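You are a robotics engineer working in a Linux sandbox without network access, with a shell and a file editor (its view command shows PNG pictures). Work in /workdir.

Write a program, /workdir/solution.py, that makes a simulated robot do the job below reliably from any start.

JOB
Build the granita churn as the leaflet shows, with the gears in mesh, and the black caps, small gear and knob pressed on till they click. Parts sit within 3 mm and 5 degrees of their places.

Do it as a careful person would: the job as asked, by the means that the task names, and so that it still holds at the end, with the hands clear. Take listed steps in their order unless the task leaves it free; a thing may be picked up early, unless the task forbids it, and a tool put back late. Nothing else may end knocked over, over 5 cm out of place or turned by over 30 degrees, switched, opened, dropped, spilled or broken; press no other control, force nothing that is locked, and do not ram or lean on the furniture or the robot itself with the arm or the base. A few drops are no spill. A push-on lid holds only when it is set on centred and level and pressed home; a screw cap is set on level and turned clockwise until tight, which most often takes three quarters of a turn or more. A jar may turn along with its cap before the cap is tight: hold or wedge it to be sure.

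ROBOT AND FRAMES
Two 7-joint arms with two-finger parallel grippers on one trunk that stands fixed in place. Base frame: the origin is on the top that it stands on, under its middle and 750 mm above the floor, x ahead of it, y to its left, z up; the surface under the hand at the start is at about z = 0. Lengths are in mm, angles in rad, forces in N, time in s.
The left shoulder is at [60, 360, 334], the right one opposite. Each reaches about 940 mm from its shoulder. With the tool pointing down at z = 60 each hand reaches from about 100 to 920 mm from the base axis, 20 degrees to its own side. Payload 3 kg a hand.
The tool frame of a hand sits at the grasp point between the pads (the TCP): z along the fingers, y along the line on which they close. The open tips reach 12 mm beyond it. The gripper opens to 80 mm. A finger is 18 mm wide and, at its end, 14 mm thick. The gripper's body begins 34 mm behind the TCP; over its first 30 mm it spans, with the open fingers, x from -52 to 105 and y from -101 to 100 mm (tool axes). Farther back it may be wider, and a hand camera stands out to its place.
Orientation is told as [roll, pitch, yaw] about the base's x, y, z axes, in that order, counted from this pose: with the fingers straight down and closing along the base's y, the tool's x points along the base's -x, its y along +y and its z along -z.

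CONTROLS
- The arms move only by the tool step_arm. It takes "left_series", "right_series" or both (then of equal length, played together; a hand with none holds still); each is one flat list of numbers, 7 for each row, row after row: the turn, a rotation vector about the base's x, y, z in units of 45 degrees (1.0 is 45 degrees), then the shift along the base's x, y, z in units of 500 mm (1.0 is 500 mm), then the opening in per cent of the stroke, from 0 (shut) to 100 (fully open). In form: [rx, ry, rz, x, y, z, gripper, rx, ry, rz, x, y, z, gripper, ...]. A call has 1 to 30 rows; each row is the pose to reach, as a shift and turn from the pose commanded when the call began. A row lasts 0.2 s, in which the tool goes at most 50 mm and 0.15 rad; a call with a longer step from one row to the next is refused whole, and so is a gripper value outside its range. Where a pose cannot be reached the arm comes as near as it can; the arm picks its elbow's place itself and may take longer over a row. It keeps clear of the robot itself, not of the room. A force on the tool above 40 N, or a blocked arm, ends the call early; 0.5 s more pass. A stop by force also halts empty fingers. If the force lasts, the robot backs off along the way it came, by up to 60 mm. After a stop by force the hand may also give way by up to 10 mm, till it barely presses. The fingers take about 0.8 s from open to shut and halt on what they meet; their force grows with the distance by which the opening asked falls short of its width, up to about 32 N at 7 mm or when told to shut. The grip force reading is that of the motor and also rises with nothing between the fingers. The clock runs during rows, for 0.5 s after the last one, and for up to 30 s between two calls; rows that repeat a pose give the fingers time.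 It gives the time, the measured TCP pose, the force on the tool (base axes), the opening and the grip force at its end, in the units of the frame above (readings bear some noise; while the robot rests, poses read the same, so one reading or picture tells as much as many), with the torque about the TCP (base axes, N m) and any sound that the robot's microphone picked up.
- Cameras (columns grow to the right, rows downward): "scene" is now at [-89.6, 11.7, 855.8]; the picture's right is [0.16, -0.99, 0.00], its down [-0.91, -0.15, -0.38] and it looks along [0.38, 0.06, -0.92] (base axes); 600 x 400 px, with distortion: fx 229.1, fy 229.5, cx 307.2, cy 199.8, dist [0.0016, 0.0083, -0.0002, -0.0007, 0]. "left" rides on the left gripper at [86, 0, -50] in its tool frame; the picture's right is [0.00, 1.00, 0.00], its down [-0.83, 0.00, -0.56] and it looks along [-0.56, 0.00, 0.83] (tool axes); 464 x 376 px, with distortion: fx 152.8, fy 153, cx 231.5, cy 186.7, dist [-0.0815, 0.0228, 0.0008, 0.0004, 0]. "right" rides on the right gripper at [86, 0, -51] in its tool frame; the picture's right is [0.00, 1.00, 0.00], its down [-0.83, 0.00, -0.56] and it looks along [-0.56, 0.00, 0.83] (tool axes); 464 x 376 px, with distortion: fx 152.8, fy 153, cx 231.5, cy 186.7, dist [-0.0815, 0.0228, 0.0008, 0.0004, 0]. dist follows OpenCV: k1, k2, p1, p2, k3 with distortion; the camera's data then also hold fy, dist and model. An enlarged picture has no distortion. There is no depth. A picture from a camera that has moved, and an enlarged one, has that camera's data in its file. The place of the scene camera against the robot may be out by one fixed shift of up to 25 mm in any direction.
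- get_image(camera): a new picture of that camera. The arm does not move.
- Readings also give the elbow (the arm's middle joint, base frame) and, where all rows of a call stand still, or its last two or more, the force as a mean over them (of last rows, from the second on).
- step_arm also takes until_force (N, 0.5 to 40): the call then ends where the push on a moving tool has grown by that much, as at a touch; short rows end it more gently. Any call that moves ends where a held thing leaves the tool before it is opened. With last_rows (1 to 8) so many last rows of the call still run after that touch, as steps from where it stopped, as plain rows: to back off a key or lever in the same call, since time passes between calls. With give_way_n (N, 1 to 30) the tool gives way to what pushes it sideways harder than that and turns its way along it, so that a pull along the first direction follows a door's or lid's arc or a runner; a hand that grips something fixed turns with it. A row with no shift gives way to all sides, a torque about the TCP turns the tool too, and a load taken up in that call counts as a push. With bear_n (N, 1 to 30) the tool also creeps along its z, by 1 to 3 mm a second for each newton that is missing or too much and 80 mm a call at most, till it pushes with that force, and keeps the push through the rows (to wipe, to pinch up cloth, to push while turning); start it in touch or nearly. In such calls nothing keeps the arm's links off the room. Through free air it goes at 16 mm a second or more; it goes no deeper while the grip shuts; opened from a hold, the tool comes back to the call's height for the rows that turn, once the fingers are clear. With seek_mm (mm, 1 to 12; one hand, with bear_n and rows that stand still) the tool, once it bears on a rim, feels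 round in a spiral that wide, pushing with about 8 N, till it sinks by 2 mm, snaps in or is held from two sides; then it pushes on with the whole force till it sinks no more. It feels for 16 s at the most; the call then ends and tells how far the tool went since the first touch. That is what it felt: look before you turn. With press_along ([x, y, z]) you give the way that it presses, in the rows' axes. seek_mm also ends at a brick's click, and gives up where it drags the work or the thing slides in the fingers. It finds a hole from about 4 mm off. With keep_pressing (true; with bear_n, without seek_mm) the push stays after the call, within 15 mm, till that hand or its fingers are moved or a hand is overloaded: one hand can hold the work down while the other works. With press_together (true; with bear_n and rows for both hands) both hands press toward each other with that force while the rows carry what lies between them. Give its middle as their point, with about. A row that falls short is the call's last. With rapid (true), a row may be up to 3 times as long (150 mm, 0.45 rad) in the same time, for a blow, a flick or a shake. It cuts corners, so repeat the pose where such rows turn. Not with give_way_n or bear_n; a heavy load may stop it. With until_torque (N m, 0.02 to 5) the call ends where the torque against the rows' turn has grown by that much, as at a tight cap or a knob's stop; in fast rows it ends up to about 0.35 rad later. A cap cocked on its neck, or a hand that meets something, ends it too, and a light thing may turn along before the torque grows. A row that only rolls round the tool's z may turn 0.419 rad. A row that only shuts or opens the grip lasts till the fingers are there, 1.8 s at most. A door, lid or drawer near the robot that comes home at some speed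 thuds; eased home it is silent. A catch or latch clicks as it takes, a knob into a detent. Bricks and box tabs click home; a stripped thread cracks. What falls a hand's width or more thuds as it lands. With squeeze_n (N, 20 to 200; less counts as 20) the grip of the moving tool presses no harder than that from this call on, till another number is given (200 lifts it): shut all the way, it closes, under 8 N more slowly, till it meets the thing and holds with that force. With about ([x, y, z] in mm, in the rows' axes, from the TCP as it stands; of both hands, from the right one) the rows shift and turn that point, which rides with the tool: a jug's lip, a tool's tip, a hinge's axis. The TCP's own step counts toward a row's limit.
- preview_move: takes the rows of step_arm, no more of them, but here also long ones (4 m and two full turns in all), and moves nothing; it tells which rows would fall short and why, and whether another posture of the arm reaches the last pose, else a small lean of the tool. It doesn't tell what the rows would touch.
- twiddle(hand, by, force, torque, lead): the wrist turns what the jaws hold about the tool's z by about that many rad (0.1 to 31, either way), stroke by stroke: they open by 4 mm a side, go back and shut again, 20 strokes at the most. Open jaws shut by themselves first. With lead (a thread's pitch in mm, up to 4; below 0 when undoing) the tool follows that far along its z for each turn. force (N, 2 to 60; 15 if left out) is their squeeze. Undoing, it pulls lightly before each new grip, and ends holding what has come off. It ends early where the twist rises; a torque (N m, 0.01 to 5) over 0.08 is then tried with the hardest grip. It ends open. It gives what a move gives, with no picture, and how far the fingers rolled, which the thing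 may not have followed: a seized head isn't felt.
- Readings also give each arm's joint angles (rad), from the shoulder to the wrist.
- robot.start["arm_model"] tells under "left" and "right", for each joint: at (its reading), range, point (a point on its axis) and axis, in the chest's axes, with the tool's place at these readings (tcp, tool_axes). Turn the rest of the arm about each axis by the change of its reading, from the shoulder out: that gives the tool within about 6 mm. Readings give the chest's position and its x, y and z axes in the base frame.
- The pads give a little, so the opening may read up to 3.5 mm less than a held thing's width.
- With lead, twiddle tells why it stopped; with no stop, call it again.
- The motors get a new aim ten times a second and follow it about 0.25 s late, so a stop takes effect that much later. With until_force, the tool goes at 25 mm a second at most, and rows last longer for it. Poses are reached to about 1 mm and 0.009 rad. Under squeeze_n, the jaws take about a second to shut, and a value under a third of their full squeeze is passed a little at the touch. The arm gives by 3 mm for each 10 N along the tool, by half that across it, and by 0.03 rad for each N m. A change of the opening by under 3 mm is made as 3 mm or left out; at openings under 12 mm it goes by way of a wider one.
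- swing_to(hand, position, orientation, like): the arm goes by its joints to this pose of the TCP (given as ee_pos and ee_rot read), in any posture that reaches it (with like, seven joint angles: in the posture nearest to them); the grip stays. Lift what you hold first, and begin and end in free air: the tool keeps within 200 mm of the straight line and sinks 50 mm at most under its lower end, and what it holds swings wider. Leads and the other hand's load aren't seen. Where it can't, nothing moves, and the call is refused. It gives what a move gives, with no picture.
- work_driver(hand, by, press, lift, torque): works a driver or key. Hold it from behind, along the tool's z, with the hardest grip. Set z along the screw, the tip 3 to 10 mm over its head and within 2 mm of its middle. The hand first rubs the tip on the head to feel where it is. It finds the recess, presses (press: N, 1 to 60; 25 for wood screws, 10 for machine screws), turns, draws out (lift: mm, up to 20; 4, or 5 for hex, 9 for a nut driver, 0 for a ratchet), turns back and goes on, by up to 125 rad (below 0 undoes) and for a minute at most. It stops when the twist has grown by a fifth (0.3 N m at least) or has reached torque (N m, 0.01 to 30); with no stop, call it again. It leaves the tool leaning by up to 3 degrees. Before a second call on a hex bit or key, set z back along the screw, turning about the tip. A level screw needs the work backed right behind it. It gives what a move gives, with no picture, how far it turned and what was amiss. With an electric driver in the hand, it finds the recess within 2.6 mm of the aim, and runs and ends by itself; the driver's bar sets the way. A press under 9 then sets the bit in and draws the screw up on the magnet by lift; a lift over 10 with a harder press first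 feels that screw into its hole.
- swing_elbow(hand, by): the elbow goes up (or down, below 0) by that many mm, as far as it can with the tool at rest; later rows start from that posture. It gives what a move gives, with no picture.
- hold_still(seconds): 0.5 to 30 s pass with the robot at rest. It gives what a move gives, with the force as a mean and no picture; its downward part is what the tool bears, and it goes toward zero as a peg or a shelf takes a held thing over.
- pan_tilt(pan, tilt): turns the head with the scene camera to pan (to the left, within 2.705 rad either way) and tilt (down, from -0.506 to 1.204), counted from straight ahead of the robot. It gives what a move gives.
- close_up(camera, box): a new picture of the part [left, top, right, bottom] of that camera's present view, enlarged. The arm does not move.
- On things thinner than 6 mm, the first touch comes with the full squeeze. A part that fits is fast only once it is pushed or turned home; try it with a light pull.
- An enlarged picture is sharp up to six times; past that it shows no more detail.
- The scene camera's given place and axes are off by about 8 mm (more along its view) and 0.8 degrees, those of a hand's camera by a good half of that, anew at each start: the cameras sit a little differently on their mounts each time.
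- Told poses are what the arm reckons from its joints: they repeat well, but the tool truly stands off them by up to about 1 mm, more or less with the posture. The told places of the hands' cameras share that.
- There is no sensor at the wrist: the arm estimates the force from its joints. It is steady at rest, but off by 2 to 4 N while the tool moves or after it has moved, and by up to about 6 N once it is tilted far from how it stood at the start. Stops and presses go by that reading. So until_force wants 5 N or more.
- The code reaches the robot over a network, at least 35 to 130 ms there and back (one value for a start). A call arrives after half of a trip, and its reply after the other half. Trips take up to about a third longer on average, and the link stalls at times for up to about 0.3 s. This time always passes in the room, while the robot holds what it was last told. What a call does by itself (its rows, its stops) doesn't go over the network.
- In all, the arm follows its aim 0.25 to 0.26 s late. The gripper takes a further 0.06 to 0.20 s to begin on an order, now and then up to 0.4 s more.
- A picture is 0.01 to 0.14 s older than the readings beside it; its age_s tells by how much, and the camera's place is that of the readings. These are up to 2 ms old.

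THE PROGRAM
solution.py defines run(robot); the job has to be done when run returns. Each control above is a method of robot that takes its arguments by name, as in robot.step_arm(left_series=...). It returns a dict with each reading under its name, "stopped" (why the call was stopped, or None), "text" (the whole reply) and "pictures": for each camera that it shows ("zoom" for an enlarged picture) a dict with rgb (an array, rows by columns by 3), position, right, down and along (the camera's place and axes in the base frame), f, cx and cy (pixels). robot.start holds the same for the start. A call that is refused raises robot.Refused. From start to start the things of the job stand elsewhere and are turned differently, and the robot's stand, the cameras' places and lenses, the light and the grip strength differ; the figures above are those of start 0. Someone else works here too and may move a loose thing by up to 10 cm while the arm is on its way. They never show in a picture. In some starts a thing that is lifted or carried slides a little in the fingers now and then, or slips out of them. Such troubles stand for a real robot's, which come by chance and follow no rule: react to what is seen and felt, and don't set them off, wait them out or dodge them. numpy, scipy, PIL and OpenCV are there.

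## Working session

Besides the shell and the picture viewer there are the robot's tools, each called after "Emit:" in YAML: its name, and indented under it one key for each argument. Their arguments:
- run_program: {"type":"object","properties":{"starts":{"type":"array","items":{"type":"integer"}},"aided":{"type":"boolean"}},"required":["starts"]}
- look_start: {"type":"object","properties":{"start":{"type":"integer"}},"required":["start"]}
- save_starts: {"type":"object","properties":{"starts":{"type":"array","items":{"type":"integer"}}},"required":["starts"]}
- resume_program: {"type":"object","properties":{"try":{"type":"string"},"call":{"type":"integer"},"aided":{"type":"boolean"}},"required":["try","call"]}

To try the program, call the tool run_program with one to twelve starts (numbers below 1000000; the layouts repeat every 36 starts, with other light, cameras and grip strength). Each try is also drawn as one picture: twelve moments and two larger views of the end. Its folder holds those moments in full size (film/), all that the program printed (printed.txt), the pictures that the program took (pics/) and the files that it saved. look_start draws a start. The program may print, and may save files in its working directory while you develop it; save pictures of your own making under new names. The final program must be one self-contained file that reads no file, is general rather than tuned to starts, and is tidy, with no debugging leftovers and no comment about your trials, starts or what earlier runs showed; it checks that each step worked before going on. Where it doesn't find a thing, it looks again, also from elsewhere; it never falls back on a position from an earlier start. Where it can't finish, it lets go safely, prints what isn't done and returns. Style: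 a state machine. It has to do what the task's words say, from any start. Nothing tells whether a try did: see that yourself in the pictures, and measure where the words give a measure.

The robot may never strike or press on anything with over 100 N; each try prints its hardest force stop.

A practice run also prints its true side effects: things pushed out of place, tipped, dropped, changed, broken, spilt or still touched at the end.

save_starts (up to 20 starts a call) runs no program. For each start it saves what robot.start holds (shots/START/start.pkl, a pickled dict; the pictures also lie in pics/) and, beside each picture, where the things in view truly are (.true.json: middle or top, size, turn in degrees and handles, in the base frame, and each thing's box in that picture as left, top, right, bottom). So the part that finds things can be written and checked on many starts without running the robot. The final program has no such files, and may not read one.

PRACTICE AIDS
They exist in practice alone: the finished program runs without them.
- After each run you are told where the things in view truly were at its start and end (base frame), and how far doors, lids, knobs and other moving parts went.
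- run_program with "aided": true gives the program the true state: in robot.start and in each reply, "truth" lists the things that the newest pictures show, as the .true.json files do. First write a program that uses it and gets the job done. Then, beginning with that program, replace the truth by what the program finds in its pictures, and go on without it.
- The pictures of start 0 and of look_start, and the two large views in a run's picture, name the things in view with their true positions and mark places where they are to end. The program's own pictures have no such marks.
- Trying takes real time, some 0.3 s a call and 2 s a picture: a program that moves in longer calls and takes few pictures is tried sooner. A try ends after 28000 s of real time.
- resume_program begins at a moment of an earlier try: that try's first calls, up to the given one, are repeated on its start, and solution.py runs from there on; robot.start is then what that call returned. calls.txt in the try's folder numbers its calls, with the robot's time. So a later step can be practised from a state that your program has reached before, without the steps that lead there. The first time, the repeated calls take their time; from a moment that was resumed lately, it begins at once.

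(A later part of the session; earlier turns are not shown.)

View /tmp/m1.png

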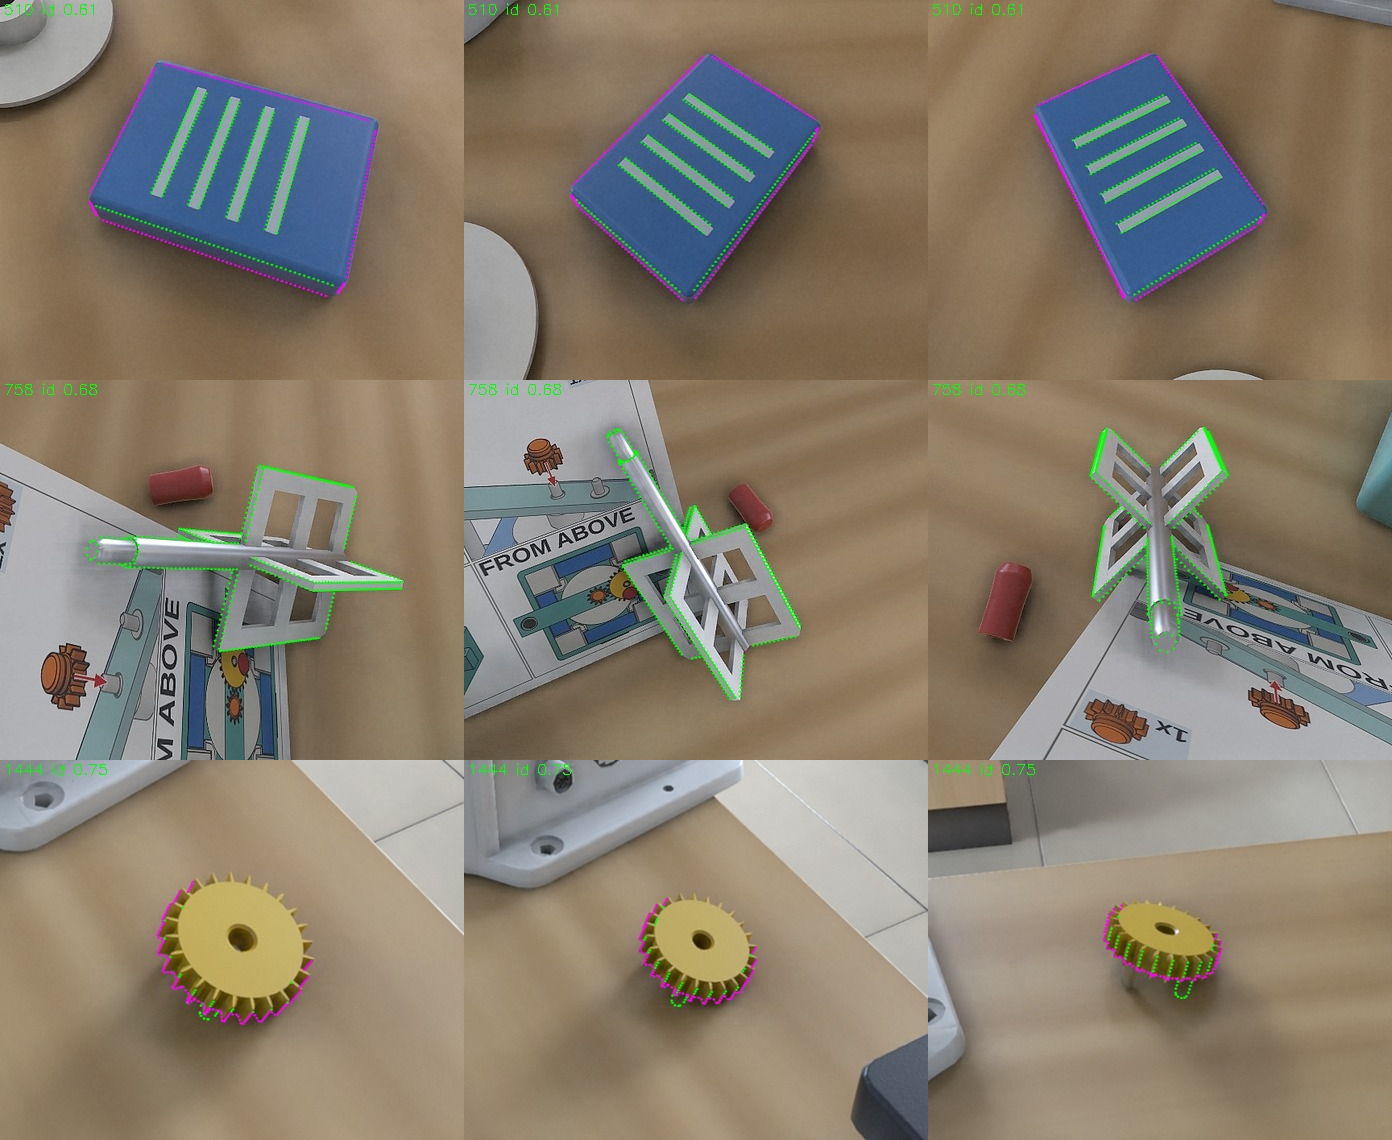

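```bash
cd /workdir; wc -l src/*.py; cat src/h_survey.py
```

```text
   102 src/a_geom.py
   150 src/b_shape.py
   192 src/c_parts.py
   302 src/d_fit.py
   213 src/e_arm.py
   199 src/f_hand.py
   323 src/g_kit.py
   282 src/h_survey.py
   902 src/i_churn.py
  2665 total


# ---------------------------------------------------------------- finding the parts on the bench

LIKELY, FOUND, SURE = 0.28, 0.45, 0.75  # merits


def paint_map(views, paint, level):
    """For each cell of the bench, the share of the views that show the paint at that height over it."""
    points = np.concatenate([BENCH, np.full(BENCH.shape[:2] + (1,), level)], -1)
    total, count = np.zeros((2,) + BENCH.shape[:2], np.float32)
    for view in views:
        pixels = view.project(points)
        seen = view.contains(pixels)
        total[seen] += sample(view.likeness(paint), pixels[seen])
        count += seen
    return total / (count + 0.5)


def proposals(rest, views, count):
    """The likeliest poses of a part, judged by its paint alone."""
    share = paint_map(views, rest.shape.paint, rest.level)
    yaws = np.arange(0, rest.alike, 0.2 if rest.radius < 60 else 0.1) if rest.alike > 1 else [0.0]
    scores = np.array([rest.response(share, yaw) for yaw in yaws])
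    best, poses = scores.max(0), []
    while len(poses) < count and best.max() > 0.08:
        cell = np.unravel_index(best.argmax(), best.shape)
        poses.append(standing(*BENCH[cell], 0, yaws[scores[:, cell[0], cell[1]].argmax()]))
        best[norm(BENCH - BENCH[cell]) < np.clip(1.3 * rest.radius, 20, 42)] = 0
    return poses


def merit(shape, pose, views):
    """0 to 1: how well the two best views bear a pose out."""
    marks = sorted(support * np.sqrt(max(paint, 0)) * min(1.0, 1.5 * shown)
                   for support, paint, shown in (evidence(shape, pose, view) for view in views))
    return float(np.mean(marks[-2:])) if marks else 0.0


def settle(rest, spot, views, span=8.0, turned=True):
    """Fits a part that lies within `span` of a spot and may be `turned`; returns the true spot and its merit."""
    shape, middle = rest.shape, carry(spot, rest.shape.skin.mean(0))
    views = sorted((view for view in views if view.contains(view.project(middle), 8)),
                   key=lambda view: norm(origin(view.pose) - middle))[:4]
    if not views:
        return spot, 0.0
    freedom = np.array([span, span, 0, 0, 0, min(0.25, 1.2 * span / rest.radius) * (rest.alike > 1)])
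    spot = fit(shape, search(shape, spot, views, freedom), views, freedom, (4, 3, 2, 2))[0]
    if turned and 0 < rest.alike < 1 and views[0].pixel_size(middle) < 0.8:
        freedom = np.array([1, 1, 0, 0, 0, rest.alike / 2])
        spot = fit(shape, search(shape, spot, views, freedom, 1.5), views, freedom, (3, 2, 2))[0]
    yaws = np.arange(0.0, rest.period - 0.01, rest.alike) if rest.period and turned else [0.0]
    spots = [spot @ turn(Z * yaw) for yaw in yaws]
    if len(spots) == 2:
        spots[1] = fit(shape, search(shape, spots[1], views, freedom / 2), views, freedom, (4, 3, 2, 2))[0]
    merits = [merit(shape, each, views) for each in spots]
    return spots[np.argmax(merits)], max(merits)


def candidates(rests, views, count):
    """The (merit, rest, spot) at which a part may lie in one of the `rests`, the best first."""
    found = [(mark, rest, spot) for rest in rests
             for spot, mark in (settle(rest, guess, views) for guess in proposals(rest, views, count + 4))]
    return sorted(found, key=lambda each: -each[0])


def paint_poses(shape, views, near, reach):
    """A dozen poses, of any tilt and within `reach` of a point, that fill the space where all views show the paint.

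    The shape's origin is in its middle. Many random poses each climb to a better one.
    """
    dice, count, radius = np.random.default_rng(0), 400, norm(shape.skin).max()
    pitch, low = max(min(5, radius / 10), reach / 45, 2), np.r_[near[:2] - reach - radius, 0]
    across, up = np.arange(0, 2 * (reach + radius), pitch), np.arange(0, 200, pitch)
    cells = low + np.stack(np.meshgrid(across, across, up, indexing='ij'), -1)
    filled, seen = np.ones(cells.shape[:3]), 0
    for view in views:
        pixels = view.project(cells)
        filled *= np.where(view.contains(pixels), sample(cv2.blur(view.likeness(shape.paint), (5, 5)), pixels), 0.5)
        seen = seen + view.contains(pixels)
    filled = ndimage.gaussian_filter(filled ** (1.5 / len(views)) * (seen > 1), 0.7)
    cloud = dice.uniform(-1, 1, (6000, 3)) * (np.abs(shape.skin).max(0) + 18)
    apart = cKDTree(shape.skin).query(cloud)[0] * np.sign(shape.distance(cloud))
    inner = dice.choice(shape.skin, 70)
    outer = cloud[(min(6, radius / 4) < apart) & (apart < min(18, 0.7 * radius))][:90]

    def score(turns, places):
        within, around = (points @ turns.transpose(0, 2, 1) + places[:, None] for points in (inner, outer))
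        paint = [ndimage.map_coordinates(filled, (each - low).T / pitch, order=1).mean(0) for each in (within, around)]
        return paint[0] - 0.6 * paint[1] + np.minimum(within[..., 2].min(1), 0) / 30

    odds = ndimage.gaussian_filter(filled, radius / 3 / pitch).ravel().astype(float) ** 3 + 1e-12
    places = dice.choice(cells.reshape(-1, 3), count, p=odds / odds.sum())
    turns, marks = Rotation.from_quat(dice.normal(size=(count, 4))).as_matrix(), np.full(count, -np.inf)
    for size in np.geomspace(0.5, 0.04, 70):
        new_turns = Rotation.from_rotvec(dice.normal(0, size, (count, 3))).as_matrix() @ turns
        new_places = places + dice.normal(0, size * radius / 2, (count, 3))
        better = (new_marks := score(new_turns, new_places)) > marks
        turns[better], places[better], marks[better] = new_turns[better], new_places[better], new_marks[better]
    poses, skins = [], []
    for index in marks.argsort()[::-1]:
        pose = shift(*places[index])
        pose[:3, :3] = turns[index]
        if len(poses) < 12 and all(skin.query(carry(pose, inner))[0].max() > radius / 7 + 2 for skin in skins):
            poses.append(pose)
            skins.append(cKDTree(carry(pose, shape.skin)))
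    return poses


def locate(kind, views, near, reach, guesses=()):
    """The merit and the pose of a part that lies anyhow within `reach` of a point; `guesses` are more poses to try."""
    last, dice = kind.rests[-1], np.random.default_rng(0)
    out = norm(kind.shape.skin[:, :2])
    bulk = kind.shape.skin[out > 0.7 * out.max(), 2]
    middle = shift(z=(bulk.min() + bulk.max()) / 2)
    shape, flips = last.shape.moved(inverse(last.pose @ middle)), [turn(axis * PI) for axis in (0 * Z, X, Y, Z)]
    freedom = np.repeat([norm(shape.skin).max() / 3, 0.4], 3)
    widest = max(4, freedom[0] / 2 / np.mean([view.pixel_size(near) for view in views]))

    def refined(start, first_reach=widest):
        pose = fit(shape, start, views, freedom, np.geomspace(first_reach, 2, 6).round())[0]
        return merit(shape, pose, views), pose

    def edges_found(pose):
        return sum((evidence(shape, pose, view)[0] - 0.4) * edge_count(shape, pose, [view]) for view in views)

    starts = [guess @ middle for guess in guesses] + paint_poses(shape, views, near, reach)
    found = [refined(start @ flip) for start in starts for flip in flips[:2]]
    for attempt in range(45):
        found.sort(key=lambda each: -each[0])
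        found.append(refined(nudged(found[attempt % 3][1], dice.normal(size=6) * freedom / dice.uniform(2, 6))))
    starts = [max(found, key=lambda each: each[0])[1] @ flip for flip in flips]
    if kind is LARGE_GEAR:
        starts = [crank_turned(start @ inverse(middle), views) @ middle for start in starts]
    mark, pose = max((refined(start, 4) for start in starts), key=lambda each: edges_found(each[1]))
    return mark, pose @ inverse(middle)


def anyhow(kind, views, near, reach, guesses=()):
    """What locate() finds, as (merit, rest, spot); so free a fit has to earn more merit."""
    mark, pose = locate(kind, views, near, reach, guesses)
    frames = [(rest, pose @ turn(Z * yaw) @ inverse(rest.pose))
              for rest in kind.rests for yaw in spins(kind.period or PI / 90)]
    rest, frame = min(frames, key=lambda each: tilt_of(each[1]))
    spot = standing(*origin(frame)[:2], 0, yaw_of(frame))
    if np.abs(carry(frame, rest.shape.skin) - carry(spot, rest.shape.skin)).max() > 3:
        return mark - 0.1, rest.propped(inverse(spot) @ frame), spot
    spot, mark = settle(rest, spot, views, 3)
    return mark, rest, spot


def identify(lead, views):
    """The (merit, rest, spot) that best explains close views of what was taken for the part `lead`."""
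    kind, near, found = lead.kind, lead.skin.mean(0), [(0.0, None, None)]
    for rest in kind.rests:
        turns = np.arange(0, rest.alike, 0.4) if rest.alike > 1 and rest.radius < 25 else [0.0]
        for guess in proposals(rest, views, 2):
            if norm((origin(guess) - near)[:2]) < 10 + rest.radius:
                fits = [settle(rest, guess @ turn(Z * yaw), views) for yaw in turns]
                found += [(mark, rest, spot) for spot, mark in fits]
    if len(views) > 1 and max(each[0] for each in found) < SURE:
        found.append(anyhow(kind, views, near, 35, [lead.pose]))
    return max(found, key=lambda each: each[0])


def pin_mark(pose, view):
    """0 to 1: how well a view bears out the crank pin of a large gear in this pose."""
    points, normals, expected = visible_edges(CRANK_PIN, pose, view, 3.0)
    if len(points) < 8:
        return 0.0
    pixels, image = view.project(carry(pose, points)), view.blurred(1.0)
    edges = edge_strength(sample(image, pixels + normals) - sample(image, pixels - normals), expected).mean()
    return edges * (0.3 + sample(view.likeness(GREY), view.project(carry(pose, CRANK_PIN.skin))).mean())


def crank_turned(pose, views):
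    """The large gear's pose after the turn that brings its crank pin to where the views show one."""
    yaws = wrap(np.arange(0, 2 * PI, 0.02))
    marks = np.array([np.mean([pin_mark(pose @ turn(Z * yaw), view) for view in views]) for yaw in yaws])
    return pose @ turn(Z * yaws[np.argmax(marks - 0.1 * np.minimum(np.abs(yaws), 0.5))])


def overlap(a, b):
    return a.shape.distance(carry(inverse(a.pose), b.skin)).min() < -2


def badge_side(pose, views):
    """Above 0 if the stand's yellow badge shows on the pose's -y side, below 0 if on the other; 0 if unseen."""
    vote = 0.0
    for side, view in itertools.product((1, -1), views):
        points = carry(pose, [(x, -74 * side, 43 + z) for x in (-8, 0, 8) for z in (-8, 0, 8)])
        facing = unit(origin(view.pose) - points[4]) @ pose[:3, 1] * -side
        if facing > 0.15 and view.shows(points).all():
            yellow, teal = (sample(view.likeness(paint), view.project(points)).mean() for paint in (YELLOW, TEAL))
            vote += side * facing * (2 * yellow - teal)
    return vote


# ---------------------------------------------------------------- mapping everything else

def level_warp(view, z):
    """The homography from (x, y) at the height z to the view's pixels."""
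    back = inverse(view.pose)
    return view.matrix() @ np.c_[back[:3, :2], back[:3, 2] * z + back[:3, 3]]


def raised_points(view, others):
    """Points that stand off the bench, found by sweeping a level upward till the views agree."""
    def plain(each):
        tones = each.blurred(0.6) - (each.wood[0], 0, 0)
        return np.where(each.open[..., None], tones, 9).astype(np.float32)

    levels, size = np.arange(0, 300, 4.0), tuple(view.size)
    own, theirs = plain(view), [plain(other) for other in others]
    slopes = [cv2.blur(np.abs(cv2.Sobel(view.blurred(0.8), -1, *way)).sum(2), (5, 5)) for way in ((1, 0), (0, 1))]
    rows, columns = np.nonzero((np.minimum(*slopes) > 0.12) & (view.likeness(WOOD) < 0.5)
                               & ndimage.binary_erosion(view.open, iterations=3))
    costs = []
    for z in levels:
        back, each = np.linalg.inv(level_warp(view, z)), []
        for other, tones in zip(others, theirs):
            warped = cv2.warpPerspective(tones, level_warp(other, z) @ back, size,
                                         flags=cv2.INTER_LINEAR | cv2.WARP_INVERSE_MAP, borderValue=(9, 9, 9))
            change = np.minimum(cv2.transform(cv2.absdiff(warped, own), np.ones((1, 3))), 0.5)
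            each.append(cv2.blur(change, (7, 7))[rows, columns])
        costs.append(np.sort(each, 0)[:2].mean(0))
    costs = np.array(costs)
    height, least = levels[costs.argmin(0)], costs.min(0)
    rival = np.where(np.abs(levels[:, None] - height) > 15, costs, 1).min(0)
    sure = (least < 0.2) & (least < 0.75 * rival) & (height > 10) & (height < levels[-1])
    return view.on_level(np.c_[columns, rows][sure], height[sure, None])


def obstacle_points(views):
    """Points on whatever stands on the bench; each is borne out by two views."""
    clouds = []
    for view in views:
        others = sorted(views, key=lambda other: norm(origin(other.pose) - origin(view.pose)))[1:5]
        clouds.append(thinned(raised_points(view, others), 5.0))
    points = np.vstack(clouds)
    votes = sum(cKDTree(cloud).query_ball_point(points, 10.0, return_length=True) >= 3
                for cloud in clouds if len(cloud))
    return thinned(points[votes >= 2], 6.0)


def bench_limits(views):
    """How far the bench was seen to reach ahead and to the left; walls may begin there."""
    wooden = ndimage.binary_opening(paint_map(views, WOOD, 0) > 0.4, iterations=5)
    labels = ndimage.label(wooden)[0]
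    return BENCH[labels == np.bincount(labels[wooden]).argmax()].max(0)


def apart_from(parts, points):
    """The points that do not lie over or beside one of the parts."""
    for part in parts:
        sides = ConvexHull(part.skin[:, :2]).equations
        points = points[(points[:, :2] @ sides[:, :2].T + sides[:, 2]).max(1) > 14]
    return points


def clutter(points, parts):
    """Balls on the things that are not parts of the kit.

    The cameras miss thin upright pieces, so a low thing of some size is taken to be as tall as a pack,
    and anything that is well out of the hands' way as taller than the stand.
    """
    points = apart_from(parts, points)
    cells = np.round((points[:, :2] - BENCH[0, 0]) / 8).astype(int)
    keep = ((cells >= 0) & (cells < 250)).all(1)
    heights = np.zeros((250, 250))
    np.maximum.at(heights, tuple(cells[keep].T), points[keep, 2])
    labels, count = ndimage.label(ndimage.binary_dilation(heights > 0))
    kit, balls = cKDTree(np.vstack([part.skin[:, :2] for part in parts])), [np.zeros((0, 3))]
    for label in range(1, count + 1):
        footprint = ndimage.binary_erosion(ndimage.binary_fill_holes(labels == label))
        if footprint.sum() < 12:
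            continue
        places, tops = BENCH[0, 0] + 8 * np.argwhere(footprint), heights[footprint]
        tops = np.maximum(tops, np.where(kit.query(places)[0] > 170, 210, 88 * (np.percentile(tops, 90) < 150)))
        balls += [np.c_[places, tops * share] for share in np.linspace(1, 0.1, 9)]
    balls = np.vstack(balls)
    return as_balls(thinned(balls[balls[:, 2] > 0], 8.0), 6.0)
```

```bash
cd /workdir; cat src/i_churn.py
```

```text
# ---------------------------------------------------------------- the state machine

STATIONS = {'right': [(240, -880), (420, -770), (240, -660), (420, -550), (240, -440), (420, -330), (240, -220),
                      (420, -110), (190, -50)],
            'left': [(190, 130), (420, 110), (270, 250), (420, 330), (240, 440)]}
SURVEY_HEIGHT, BELOW_FINGERS = 400.0, (100, 0, 364, 214)
ROUND_THE_STAND = ((-1.6, 290, 10, 0), (-0.6, 330, 130, 0.3), (0.3, 300, -110, -0.4), (1.3, 290, 10, 0),
                   (2.6, 290, 10, 0), (0, 340, -250, -0.6), (0, 400, 0, 0), (0.4, 420, -330, -0.6))
PARKED = {'right': tool_at(280, -560, 600), 'left': tool_at(260, 490, 620)}
MOST_SETBACKS, MOST_STATES = 36, 200  # for one part
IN_HAND = (1.5, 0.5, 1.5, 0.02, 0.04, 0.01)
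TOUCH, BUMP = 7.0, 16.0  # forces

Plan = collections.namedtuple('Plan', 'cost part hand grasp part_pose fetch bring target')


class Churn:
    """Each state is a method that does its share of the job and returns the next state."""

    def __init__(self, robot):
        self.robot = robot
        self.hands = [Hand(robot, name) for name in ('right', 'left')]
        self.trunk = Trunk([hand.arm.shoulder for hand in self.hands])
        unexplored = BENCH[::8, ::8].reshape(-1, 2)
        self.clutter = as_balls(np.c_[unexplored, np.where(unexplored[:, 0] > 400, 250, 150)], 12.0)
        self.walls = np.array([740.0, 700.0])
        bare = Room(self.clutter, self.walls, self.trunk, MAST_BALLS)
        self.parks = {hand.name: bare.best_posture(hand.arm, [PARKED[hand.name]])[1] for hand in self.hands}
        self.close_views, self.wide_views = [], []
        self.stand, self.parts, self.built = None, [], []
        self.plan = None  # for the part that is being dealt with
        self.aim = np.eye(4)  # that part's planned turn on its seat
        self.bias, self.clarity = np.eye(4), 1.0  # how that part showed in the fingers when it was taken
        self.clicks = 0  # how many the hand had heard before that part
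        self.retreat = None  # the height and the pose by which the hand gets back into free air
        self.traces = collections.defaultdict(list)  # where the missing parts of each kind were last
        self.clues = []  # those of these places that are still to be searched
        self.leads, self.decoys = [], []  # where something like it was seen, and where that proved to be something else
        self.setbacks, self.barred, self.trouble, self.failed = 0, [], None, None

    def run(self):
        state, states_spent = self.rise, collections.Counter()
        while state:
            states_spent[len(self.built)] += 1
            if self.setbacks >= MOST_SETBACKS or states_spent[len(self.built)] > MOST_STATES:
                return self.give_up()
            try:
                state = state()
            except (Trouble, self.robot.Refused) as trouble:
                print(f'{state.__name__}: {trouble}')
                self.setbacks, self.trouble, self.failed = self.setbacks + 1, trouble, state
                state = self.recover

    @property
    def step(self):
        return STEPS[len(self.built)]

    @property
    def part(self):
        return self.plan.part

    @property
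    def hand(self):
        return self.plan.hand

    # ------------------------------------------------------------ helpers: moving about

    def other(self, hand):
        return self.hands[hand is self.hands[0]]

    def room(self, hand, without=None, parked=True):
        """What a hand must keep clear of, with the other arm parked or where it is."""
        other = self.other(hand)
        things = [as_balls(part.skin, 0.0) for part in self.parts if part is not without
                  and part.holder not in self.hands and not (without and part.holder is without)]
        links = np.vstack([other.arm.column,
                           other.arm.balls(self.parks[other.name] if parked else other.joints, other.load)])
        return Room(np.vstack([self.clutter] + things), self.walls, self.trunk,
                    np.vstack([MAST_BALLS, links + (0, 0, 0, 18), (*other.arm.shoulder, Trunk.SHOULDER_FENCE)]))

    def park(self, hand):
        if norm(origin(hand.pose) - origin(PARKED[hand.name])) > 20:
            hand.travel(self.parks[hand.name], self.room(hand, parked=False))

    def go(self, hand, posture):
        """Takes a hand to a posture, once the other arm is out of the way."""
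        self.park(self.other(hand))
        hand.travel(posture, self.room(hand))

    def go_to(self, way):
        """Takes the hand to the top of a way, and asks the robot whether it would follow it down."""
        try:
            self.go(self.hand, way.posture)
            if not self.hand.can_follow(between(*way.poses[1:], 5)):
                raise NoWay(f'the {self.hand.name} arm cannot reach down as planned')
        except NoWay:
            self.barred.append((self.hand.name, way.poses[-1]))
            raise
        self.retreat = way.poses[1][2, 3], way.poses[0]

    def back_off(self):
        """Takes the hand straight up, and from there as far back to where it came down from as the arm will go."""
        if self.retreat:
            (height, hover), hand = self.retreat, self.hand
            with contextlib.suppress(FellShort):
                if hand.pose[2, 3] < height - 2:
                    hand.move(raised(hand.pose, height - hand.pose[2, 3]), pace=12)
            with contextlib.suppress(FellShort):
                if hand.pose[2, 3] < hover[2, 3] - 5:
                    hand.move(hover, pace=25)
            self.retreat = None

    def let_go(self):
        self.hand.unload()
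        self.hand.grip(self.plan.grasp.width + RELEASE)
        if self.plan.grasp.entry and self.retreat:
            self.hand.slide(-self.hand.pose[:3, 2] * self.plan.grasp.entry, pace=10)
        self.back_off()

    def visit(self, hand, poses, count):
        """Takes the hand to as many of the poses as it can reach, up to `count`; yields at each."""
        room = self.room(hand)
        for pose in poses:
            found = count and room.around_hand(pose, hand.gap) > 15 and room.best_posture(hand.arm, [pose], 3.0)
            if found and room.around_arm(hand.arm, found[1], hand.load) > 10:
                try:
                    self.go(hand, found[1])
                except NoWay:
                    continue
                count -= 1
                yield pose

    def circle_over(self, hand, point, height, count):
        """Visits poses from which the hand's camera looks down on a point from several sides."""
        heading = yaw_of(hand.pose @ POINTING_DOWN)
        poses = [standing(*point[:2], height + back / 3, heading + turned) @ tool_at(-back, 0, 0)
                 for back in (0, 110, 220) for turned in (0, 1.2, -1.2, 2.4, -2.4)]
        return self.visit(hand, poses, count)

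    def tour(self, hand, variant):
        """Visits the stations over the hand's side of the bench; each `variant` has other points of view."""
        heading, aside = 0.5 * np.sin(2.0 * variant), 50 * np.sin(1.3 * variant)
        stations = [tool_at(x, y + aside, SURVEY_HEIGHT, heading) for x, y in STATIONS[hand.name]]
        return self.visit(hand, stations, len(stations))

    # ------------------------------------------------------------ helpers: looking

    def screened(self, views, part):
        """The views, with the hand and all the other parts as what may hide `part`."""
        for view in views:
            view.blockers[1:] = [(other.shape, other.pose) for other in self.parts if other is not part
                                 and norm(origin(other.pose) - origin(part.pose)) < 250]
        return views

    def look(self, hand, part, margin):
        return self.screened([hand.look_at(part.skin[::20], margin)], part)[0]

    def views_over(self, points, margin, height):
        """Pictures of some points from several sides, by the nearer hand if it can get there."""
        middle, hands = np.atleast_2d(points).mean(0), [hand for hand in self.hands if hand.aimed]
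        busy = self.plan and self.hand
        for hand in sorted(hands, key=lambda each: norm(each.arm.shoulder - middle) - 300 * (each is busy)):
            if hand.opening < Hand.STROKE and not hand.held_gap:
                hand.grip(Hand.STROKE)
            if views := [hand.look_at(points, margin) for _ in self.circle_over(hand, middle, height, 3)]:
                return views
        return []

    def views_round_stand(self, hand):
        x, y, _ = origin(self.stand.pose)
        ahead = np.arctan2(y - hand.arm.shoulder[1], x - hand.arm.shoulder[0])
        poses = [standing(x, y, z, ahead + hand.arm.side * heading) @ tool_at(forward, 0, 0, 0, lean)
                 for heading, z, forward, lean in ROUND_THE_STAND]
        return [self.look(hand, self.stand, 15) for _ in self.visit(hand, poses, 5)]

    def is_new(self, part):
        return not any(overlap(each, part) for each in self.parts)

    def was_there(self, find):
        """A find's merit in the pictures of the survey."""
        return settle(find.rest, find.spot, self.close_views, 3, False)[1]

    def doubt(self, find):
        """What to take off a find's merit for being far from the missing part's traces, or there from the start."""
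        away = min((norm(origin(find.spot) - trace) for trace in self.traces[find.kind.name]), default=100)
        return 0.3 * self.was_there(find) + away / 5000 if away > 40 else 0.0

    def sifted(self, views):
        """The views, less those known parts in them that could be taken for the one that is sought."""
        for part in self.parts:
            if part.shape.paint.tint == self.step.kind.shape.paint.tint and (
                    part.holder or part is self.stand or settle(part.rest, part.spot, views, 4, False)[1] > FOUND):
                for view in views:
                    view.claim(part.shape, part.pose)
        return views

    def strayed(self):
        """Whether the part lies too far from where it was planned for."""
        part, grasp = self.part, self.plan.grasp
        room = self.room(self.hand, without=part).around_hand(part.spot @ grasp.pose, opening_for(grasp))
        return norm(part.skin - carry(self.plan.part_pose, part.shape.skin)).max() > (4 if room > 1 else 0.8)

    def sight_loose(self, span, least, turned):
        """Takes a close look at the part on the bench and updates its pose; its merit must be above `least`.

        What shows of the bridge has to match better, as its long edges still do when it has been moved along them.
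        """
        part, view = self.part, self.look(self.hand, self.part, span + 6)
        spot, mark = settle(part.rest, part.spot, [view], span, turned)
        support, paint, _ = evidence(part.rest.shape, spot, view)
        if mark < least or part.rest is BRIDGE.rests[0] and support ** 2 * paint < 0.38:
            raise Lost(f'the {part.kind.name} is not where it was')
        part.lay(part.rest, spot)

    def sight_stand(self, views):
        """Updates the stand's pose, and so those of the parts in it; tells whether the views show enough for that."""
        stand, views = self.stand, self.screened(views, self.stand)
        if edge_count(stand.shape, stand.pose, views) < 70:
            return False
        for span in (3, 10, 30):
            twist = span / 120
            pose = stand.pose if span == 3 else search(stand.shape, stand.pose, views, (span, span, 0, 0, 0, twist))
            pose, support = fit(stand.shape, pose, views, (span, span, 0.3, 0, 0, twist))
            if support > 0.62:
                stand.local = pose
                return True
        raise StandMoved('the stand is not where it was')

    def sight_seat(self):
        """Updates the seat's pose by the stand and, where the hand hides that, by the part that bears the seat.

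        The large gear is always looked at, as it may have been turned.
        """
        base, stand_seen = self.base(), self.sight_stand([self.look(self.hand, self.stand, 10)])
        free = base.kind is LARGE_GEAR
        if base is self.stand or stand_seen and not free:
            return
        views = [self.look(self.hand, base, 8)]
        if edge_count(base.shape, base.pose, views) > 70:
            starts = base.pose, search(base.shape, base.pose, views, (2.5, 2.5, 2, 0, 0, free * PI / 24))
            pose, support = best_fit(base.shape, starts, views, (1.5, 1.5, 1.5, 0, 0, 0.04))
            if support < 0.35:
                raise StandMoved(f'the {base.kind.name} is not where it was')
            base.attach(self.stand, crank_turned(pose, views) if free else pose)

    def fit_load(self, view, local):
        """The pose of the held part in the tool's frame, as the view shows it near `local`, and its support."""
        tool, support = fit(self.part.shape.moved(local), view.tool, [view], IN_HAND, (8, 5, 3, 2, 2))
        return inverse(view.tool) @ tool @ local, support

    def sight_load(self):
        """Follows the held part, which may have slid or swung in the fingers; a longer slide needs more proof."""
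        shape, last = self.part.shape, self.part.local @ inverse(self.bias)
        view = self.look(self.hand, self.part, 14)

        def proof(local, support):
            edges, before = (edge_count(shape, view.tool @ each, [view]) for each in (local, last))
            slide = norm(carry(local, shape.skin) - carry(last, shape.skin)).max()
            return (support - 0.3) * min(1, edges / max(before, 1)) - slide / 100

        seen, support = self.fit_load(view, last)
        if support < self.clarity - 0.04:
            found = search(shape.moved(last), view.tool, [view], (8, 0, 10, 0, 0.25, 0))
            starts = [inverse(view.tool) @ found] + [shift(*-view.tool[2, :3] * slide) for slide in (3, 6, 9, 12)]
            other = max((self.fit_load(view, start @ last) for start in starts), key=lambda each: proof(*each))
            if proof(*other) > proof(seen, support) + 0.04:
                seen, support = other
        if support > 0.4 * self.clarity:
            self.part.local = seen @ self.bias

    def sight_built(self):
        """Looks at the part on its seat from two sides and updates its pose; tells whether it is there."""
        part, hand, views, closer = self.part, self.hand, [], []
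        for _ in self.circle_over(hand, origin(part.pose), 260, 2):
            views.append(self.look(hand, self.stand, 10))
            closer.append(self.look(hand, part, 14))
        self.sight_stand(views)
        closer, twist = self.screened(closer, part), 0.05 * bool(part.kind.period)
        starts = [part.pose, search(part.shape, part.pose, closer, (3, 3, 3, 0, 0, twist))]
        pose, support = best_fit(part.shape, starts, closer, (2, 2, 3, 0, 0, twist))
        if support < 0.55:
            higher = search(part.shape, raised(part.pose, 8), closer, (4, 4, 8, 0, 0, 2 * twist))
            pose, support = best_fit(part.shape, (pose, higher), closer, (2, 2, 3, 0.05, 0.05, twist))
< truncated lines 286-586 >
...g.pose
        self.retreat = plan.bring.poses[1][2, 3], plan.bring.poses[0]
        self.let_go()
        if part.propped or not plan.grasp.width:
            self.mislay(part)
        return self.resume if thing is part else self.seek_stand

    def approach(self):
        self.go_to(self.plan.fetch)
        if self.hand.opening < Hand.STROKE:
            self.hand.grip(Hand.STROKE)
        self.sight_loose(8, 0.55 if self.part.propped else 0.35, self.part.kind is not PACK)
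        return self.replan if self.strayed() else self.grasp

    def replan(self):
        self.setbacks, self.retreat = self.setbacks + 1, None
        return self.choose

    def grasp(self):
        part, hand = self.part, self.hand
        hand.grip(opening_for(self.plan.grasp))
        self.come_near(part.spot @ self.plan.grasp.pose, self.plan.fetch.lift)
        self.sight_loose(2, 0.3, False)
        self.close_on(part.spot @ self.plan.grasp.pose)
        way_out = self.trunk.way_out(part.skin)
        if way_out.any():
            hand.slide(Z * 5)
            hand.slide(way_out, pace=10)
        return self.carry

    def come_near(self, pose, height):
        self.hand.move(raised(pose @ shift(z=-self.plan.grasp.entry), height), until_force=BUMP)

    def close_fingers(self, pose):
        """Goes down around the part and grips it."""
        entry = self.plan.grasp.entry
        for stop in (pose @ shift(z=-entry), pose @ shift(z=-5)) if entry else [raised(pose, 5)]:
            self.hand.move(stop, pace=6, until_force=TOUCH + 1)
        self.hand.move(pose, pace=3)
        self.hand.grip(0)
        if abs(self.hand.gap - self.plan.grasp.width) > 2.5:
            raise Lost(f'the fingers did not close on the {self.part.kind.name} as they should')

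    def close_on(self, pose):
        """Grips the part and notes how it lies in the fingers."""
        part, hand = self.part, self.hand
        self.close_fingers(pose)
        part.local = part.local if part.holder else part.spot @ self.plan.grasp.swing @ part.rest.pose
        view = self.look(hand, part, 10)
        x, _, z = carry(inverse(view.tool), origin(pose))
        nod = rotvec_between(view.tool, pose) @ pose[:3, 1]
        part.holder, part.local = hand, shift(x, 0, z) @ turn(Y * nod) @ inverse(pose) @ part.pose
        seen, self.clarity = self.fit_load(view, part.local)
        self.bias = inverse(seen) @ part.local
        hand.take_on(carry(part.local, part.shape.skin))
        self.clicks = hand.clicks

    def carry(self):
        self.back_off()
        self.sight_load()
        self.go_to(self.plan.bring)
        return self.set_down if on_bench(self.part.kind, self.plan.target) else self.insert

    def route(self):
        """Plans anew for the part in the hand: to its seat or, after repeated trouble, to a free spot."""
        part, plan, hand = self.part, self.plan, self.hand
        room, load = self.room(hand), carry(part.local, part.shape.skin[::8])
        offers = [self.seats, self.stopovers] if self.setbacks % 3 else [self.stopovers, self.seats]
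        for offer in offers + [self.turnovers, self.removals]:
            targets = offer(part)
            places = self.allowed(hand, priced(room, targets, inverse(part.local), plan.grasp.width + RELEASE))
            bring = targets and best_way(room, hand.arm, places, hand.gap, load, HARD, *self.heights(targets))
            if bring:
                self.adopt(plan._replace(bring=bring, target=targets[bring.end][1]))
                return self.carry
        raise Trouble(f'there is nowhere to take the {part.kind.name}')

    def set_down(self):
        part, hand = self.part, self.hand
        self.sight_load()
        pose = self.plan.target @ inverse(part.local)
        hand.move(raised(pose, NEAR))
        if hand.slide(-Z * (NEAR - 5), pace=5, until_force=TOUCH):
            hand.slide(-Z * min(7, hand.clearance - 1.6), pace=1.2, until_force=5)
        rest = min(part.kind.rests, key=lambda each: norm(each.pose[2, :3] - self.plan.target[2, :3]))
        part.lay(rest, self.plan.target @ inverse(rest.pose))
        self.let_go()
        self.setbacks += 1
        if tilt_of(part.spot) > 0.1 or self.failed == self.lower:
            self.mislay(part)
        return self.resume

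    # ------------------------------------------------------------ states: building it in

    def insert(self):
        """Brings the part over its seat, looking at both on the way down."""
        part, step, hand = self.part, self.step, self.hand
        for height in (step.lead + 14, step.lead + 2.5):
            self.sight_load()
            self.sight_seat()
            over = raised(self.seat() @ self.aim, height) @ inverse(part.local)
            hand.align(over, carry(part.local, part.shape.skin[::10]))
        self.retreat = over[2, 3] + 8, self.retreat[1]
        return self.lower

    def lower(self):
        """Lowers the part till it bears, and feels for the way on wherever it catches."""
        hand, catches = self.hand, 0
        while self.height() > 4:
            before = self.height()
            way, pace = (12, 1.5) if before > self.step.lead - 4 or catches else (before - 3, 4)
            if not hand.slide(-Z * min(way, before - 2), pace=pace, until_force=TOUCH) and self.height() > before - 1:
                self.sight_load()
                if self.height() < max(4, self.step.lead - 60):
                    break
                catches += 1
                if catches > 4:
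                    raise Trouble(f'the {self.part.kind.name} did not go in')
                self.work_free(catches)
        if hand.clicks == self.clicks and norm((origin(self.part.pose) - origin(self.seat()))[:2]) > 9:
            raise Trouble(f'the {self.part.kind.name} has missed its seat')
        return self.press

    def work_free(self, catches):
        """Twists the large gear into mesh; feels in a spiral for any other hole."""
        hand, down = self.hand, [0, 0, -1]
        if self.part.kind is LARGE_GEAR and self.height() < GEAR_THICKNESS + 1 and catches % 2:
            twists = np.outer(np.sin(np.arange(1, 17) * PI / 8), (0, 0, 0, 0, 0, 0.12))
            hand.rows(twists, bear_n=6, press_along=down, about=(origin(self.part.pose) - origin(hand.pose)).tolist())
        else:
            hand.rows(np.zeros((3, 6)), bear_n=12, seek_mm=3, press_along=down)

    def press(self):
        hand = self.hand
        for push in (16, 23) if self.step.clicks else (10,):
            if hand.clicks == self.clicks:
                more = push - np.clip(hand.force[2] - 3, 0, push - 5)
                hand.slide(-Z * (max(self.height(), 0) + 3 + 0.4 * more), pace=1.2, until_force=float(more))
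        return self.centre if self.part.kind is LID else self.release

    def centre(self):
        """Draws the can and the paddle onto the stand's axis by the lid, so that the bridge will go on."""
        off = origin(self.stand.pose) - origin(self.part.pose)
        self.hand.align(shift(*off[:2], 0.6) @ self.hand.pose, np.zeros((1, 3)))
        for part in self.built[-2:]:
            part.local = shift(*-origin(part.local)[:2]) @ part.local
        return self.release

    def release(self):
        self.part.attach(self.stand, self.seat() @ self.aim)
        self.let_go()
        return self.check

    def check(self):
        """Looks whether the part sits as it should."""
        part, hand = self.part, self.hand
        hand.grip(Hand.STROKE)
        if not self.sight_built():
            raise Lost(f'the {part.kind.name} is not on its seat')
        clicked = hand.clicks != self.clicks
        if self.height() > (5 if clicked else 2.5) or self.step.clicks and not clicked:
            self.setbacks += 2
            return self.push_home if self.step.clicks and self.height() < 5 else self.retake
        self.built.append(part)
        self.setbacks, self.barred, self.failed = 0, [], None
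        return self.choose

    def retake(self):
        """Takes off a part that is not home, to set it on anew; a light pull tells whether it is fast after all."""
        hand, pose = self.hand, self.part.pose @ hold_of(self.part.rest, self.plan.grasp)
        self.go_to(self.plan.bring)
        hand.grip(opening_for(self.plan.grasp))
        self.come_near(pose, NEAR)
        self.retreat = pose[2, 3] + self.step.lead + 14, self.retreat[1]
        self.close_on(pose)
        if hand.slide(Z * 8, pace=1.5, until_force=12):
            return self.carry
        self.clicks -= self.step.clicks
        return self.press

    def push_home(self):
        """Presses on the top of a part that has not clicked, with the fingers shut."""
        part, hand = self.part, self.hand
        top = part.skin[:, 2].max()
        ends = [(0.0, tool_at(*origin(part.pose)[:2], top + 11.7, yaw)) for yaw in spins(0)]
        room = self.room(hand, without=part)
        way = best_way(room, hand.arm, priced(room, ends, np.eye(4), 0), 0, NO_LOAD, HARD, rise=70)
        if not way:
            raise Trouble(f'there is no way to press on the {part.kind.name}')
        self.go_to(way)
        hand.grip(0)
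        hand.move(raised(way.poses[-1], 5), pace=10)
        hand.slide(-Z * 24, pace=1.2, until_force=30)
        self.back_off()
        return self.retake if hand.clicks == self.clicks else self.check

    # ------------------------------------------------------------ states: trouble and the end

    def recover(self):
        """Gets the hand back into free air and decides where to take up the job again."""
        if self.wide_views or not self.stand:
            return self.survey
        if self.failed in (self.trim_margins, self.route):
            self.barred = []
        if self.failed in (self.grasp, self.tug):
            self.barred.append((self.hand.name, self.plan.fetch.poses[-1]))
        if not self.plan or self.part not in self.parts:
            return self.choose
        part, hand = self.part, self.hand
        shaken = isinstance(self.trouble, (StandMoved, Bumped)) or self.failed == self.tug
        if part in self.built:
            if self.retreat:
                self.let_go()
            return self.seek_stand if shaken else self.choose
        if hand.held_gap:
            self.back_off()
            return self.seek_stand if shaken else self.route
        slipped, missed = part.holder is hand, isinstance(self.trouble, Lost)
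        if slipped and self.failed in (self.insert, self.lower, self.press):
            return self.release
        if slipped or missed:
            self.mislay(part, *[self.plan.part_pose] * slipped)
        self.let_go()
        return self.seek_stand if shaken else self.resume

    def resume(self):
        """Takes up the job again by what has become of the part."""
        if self.part not in self.parts:
            return self.start_search
        if self.part.holder is self.hand:
            return self.route
        return self.choose if self.part.holder is None or self.part in self.built else self.check

    def start_search(self):
        self.clues, self.decoys = self.traces[self.step.kind.name][:3], []
        return self.seek

    def seek(self):
        """Looks for a missing part around where it was last and then, if the job cannot go on, all over the bench."""
        kind, clue = self.step.kind, self.clues[:1]
        if clue:
            views = self.views_over(self.clues.pop(0), 170, 300)
        elif self.loose():
            return self.choose
        else:
            self.setbacks, self.decoys = self.setbacks + 3, self.decoys[-3:]
            views = [hand.look(BELOW_FINGERS) for hand in self.hands for _ in self.tour(hand, self.setbacks)]
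        found = candidates(kind.rests, self.sifted(views), 3)
        if clue and len(views) > 1 and all(mark < SURE for mark, _, _ in found):
            found.append(anyhow(kind, views, clue[0], 190))
        finds = [(mark, Part(kind, rest, spot)) for mark, rest, spot in found if mark > LIKELY]
        finds = sorted(((mark - self.doubt(find), find) for mark, find in finds), key=lambda each: -each[0])
        self.leads = [(mark, find) for mark, find in finds if mark > LIKELY]
        return self.inspect

    def inspect(self):
        """Takes a close look at the likeliest lead, to tell whether it is the part and how it lies."""
        kind = self.step.kind
        leads = [lead for lead in self.leads if all(norm(origin(lead[1].spot) - decoy) > 20 for decoy in self.decoys)]
        if not leads:
            return self.seek
        first_mark, lead = leads[0]
        views = self.sifted(self.views_over(lead.skin[::10], 25, lead.skin[:, 2].max() + 130))
        mark, rest, spot = identify(lead, views)
        if mark < 0.36 or mark - self.doubt(part := Part(kind, rest, spot)) + max(first_mark - mark, 0) / 3 < FOUND:
            self.decoys.append(origin(lead.spot))
            self.setbacks += 1
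            return self.inspect if len(self.decoys) % 2 else self.seek
        for other in self.parts[1:]:
            if other.holder is None and overlap(other, part) and merit(other.shape, other.pose, views) < FOUND:
                self.mislay(other)
        self.parts.append(part)
        if self.was_there(part) > LIKELY:
            self.clutter = apart_from([part], self.clutter)
        self.leads = [each for each in leads[1:] if not overlap(each[1], part)]
        if self.missing(kind):
            return self.inspect
        self.traces[kind.name].clear()
        return self.choose

    def seek_stand(self):
        """Finds the stand again after it has been moved."""
        stand = self.stand
        views = self.views_over(origin(stand.pose), 220, 380)
        found = [spot for mark, _, spot in candidates(STAND.rests, views, 0) if mark > 0.2
                 and norm(origin(spot) - origin(stand.pose)) < 160]
        if found:
            stand.local = found[0] @ turn(Z * PI * (found[0][:3, 0] @ stand.pose[:3, 0] < 0))
        self.sight_stand(views)
        return self.resume

    def give_up(self):
        """Puts down what is held, clears the hands away and tells what is left to do."""
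        for last_step in (self.put_away, *(functools.partial(self.park, hand) for hand in self.hands)):
            try:
                last_step()
            except (Trouble, self.robot.Refused) as trouble:
                print(f'give_up: {trouble}')
        print('Not done:', ', '.join(step.kind.name for step in STEPS[len(self.built):]) or 'parking the hands')

    def put_away(self):
        if self.plan and self.hand.held_gap:
            self.back_off()
            self.adopt(self.plan._replace(bring=self.plan.fetch, target=self.plan.part_pose))
            self.go_to(self.plan.bring)
            self.set_down()
        elif self.plan:
            self.let_go()

    def finish(self):
        for hand in self.hands:
            self.park(hand)
        print('The churn is built.')


def run(robot):
    Churn(robot).run()
```

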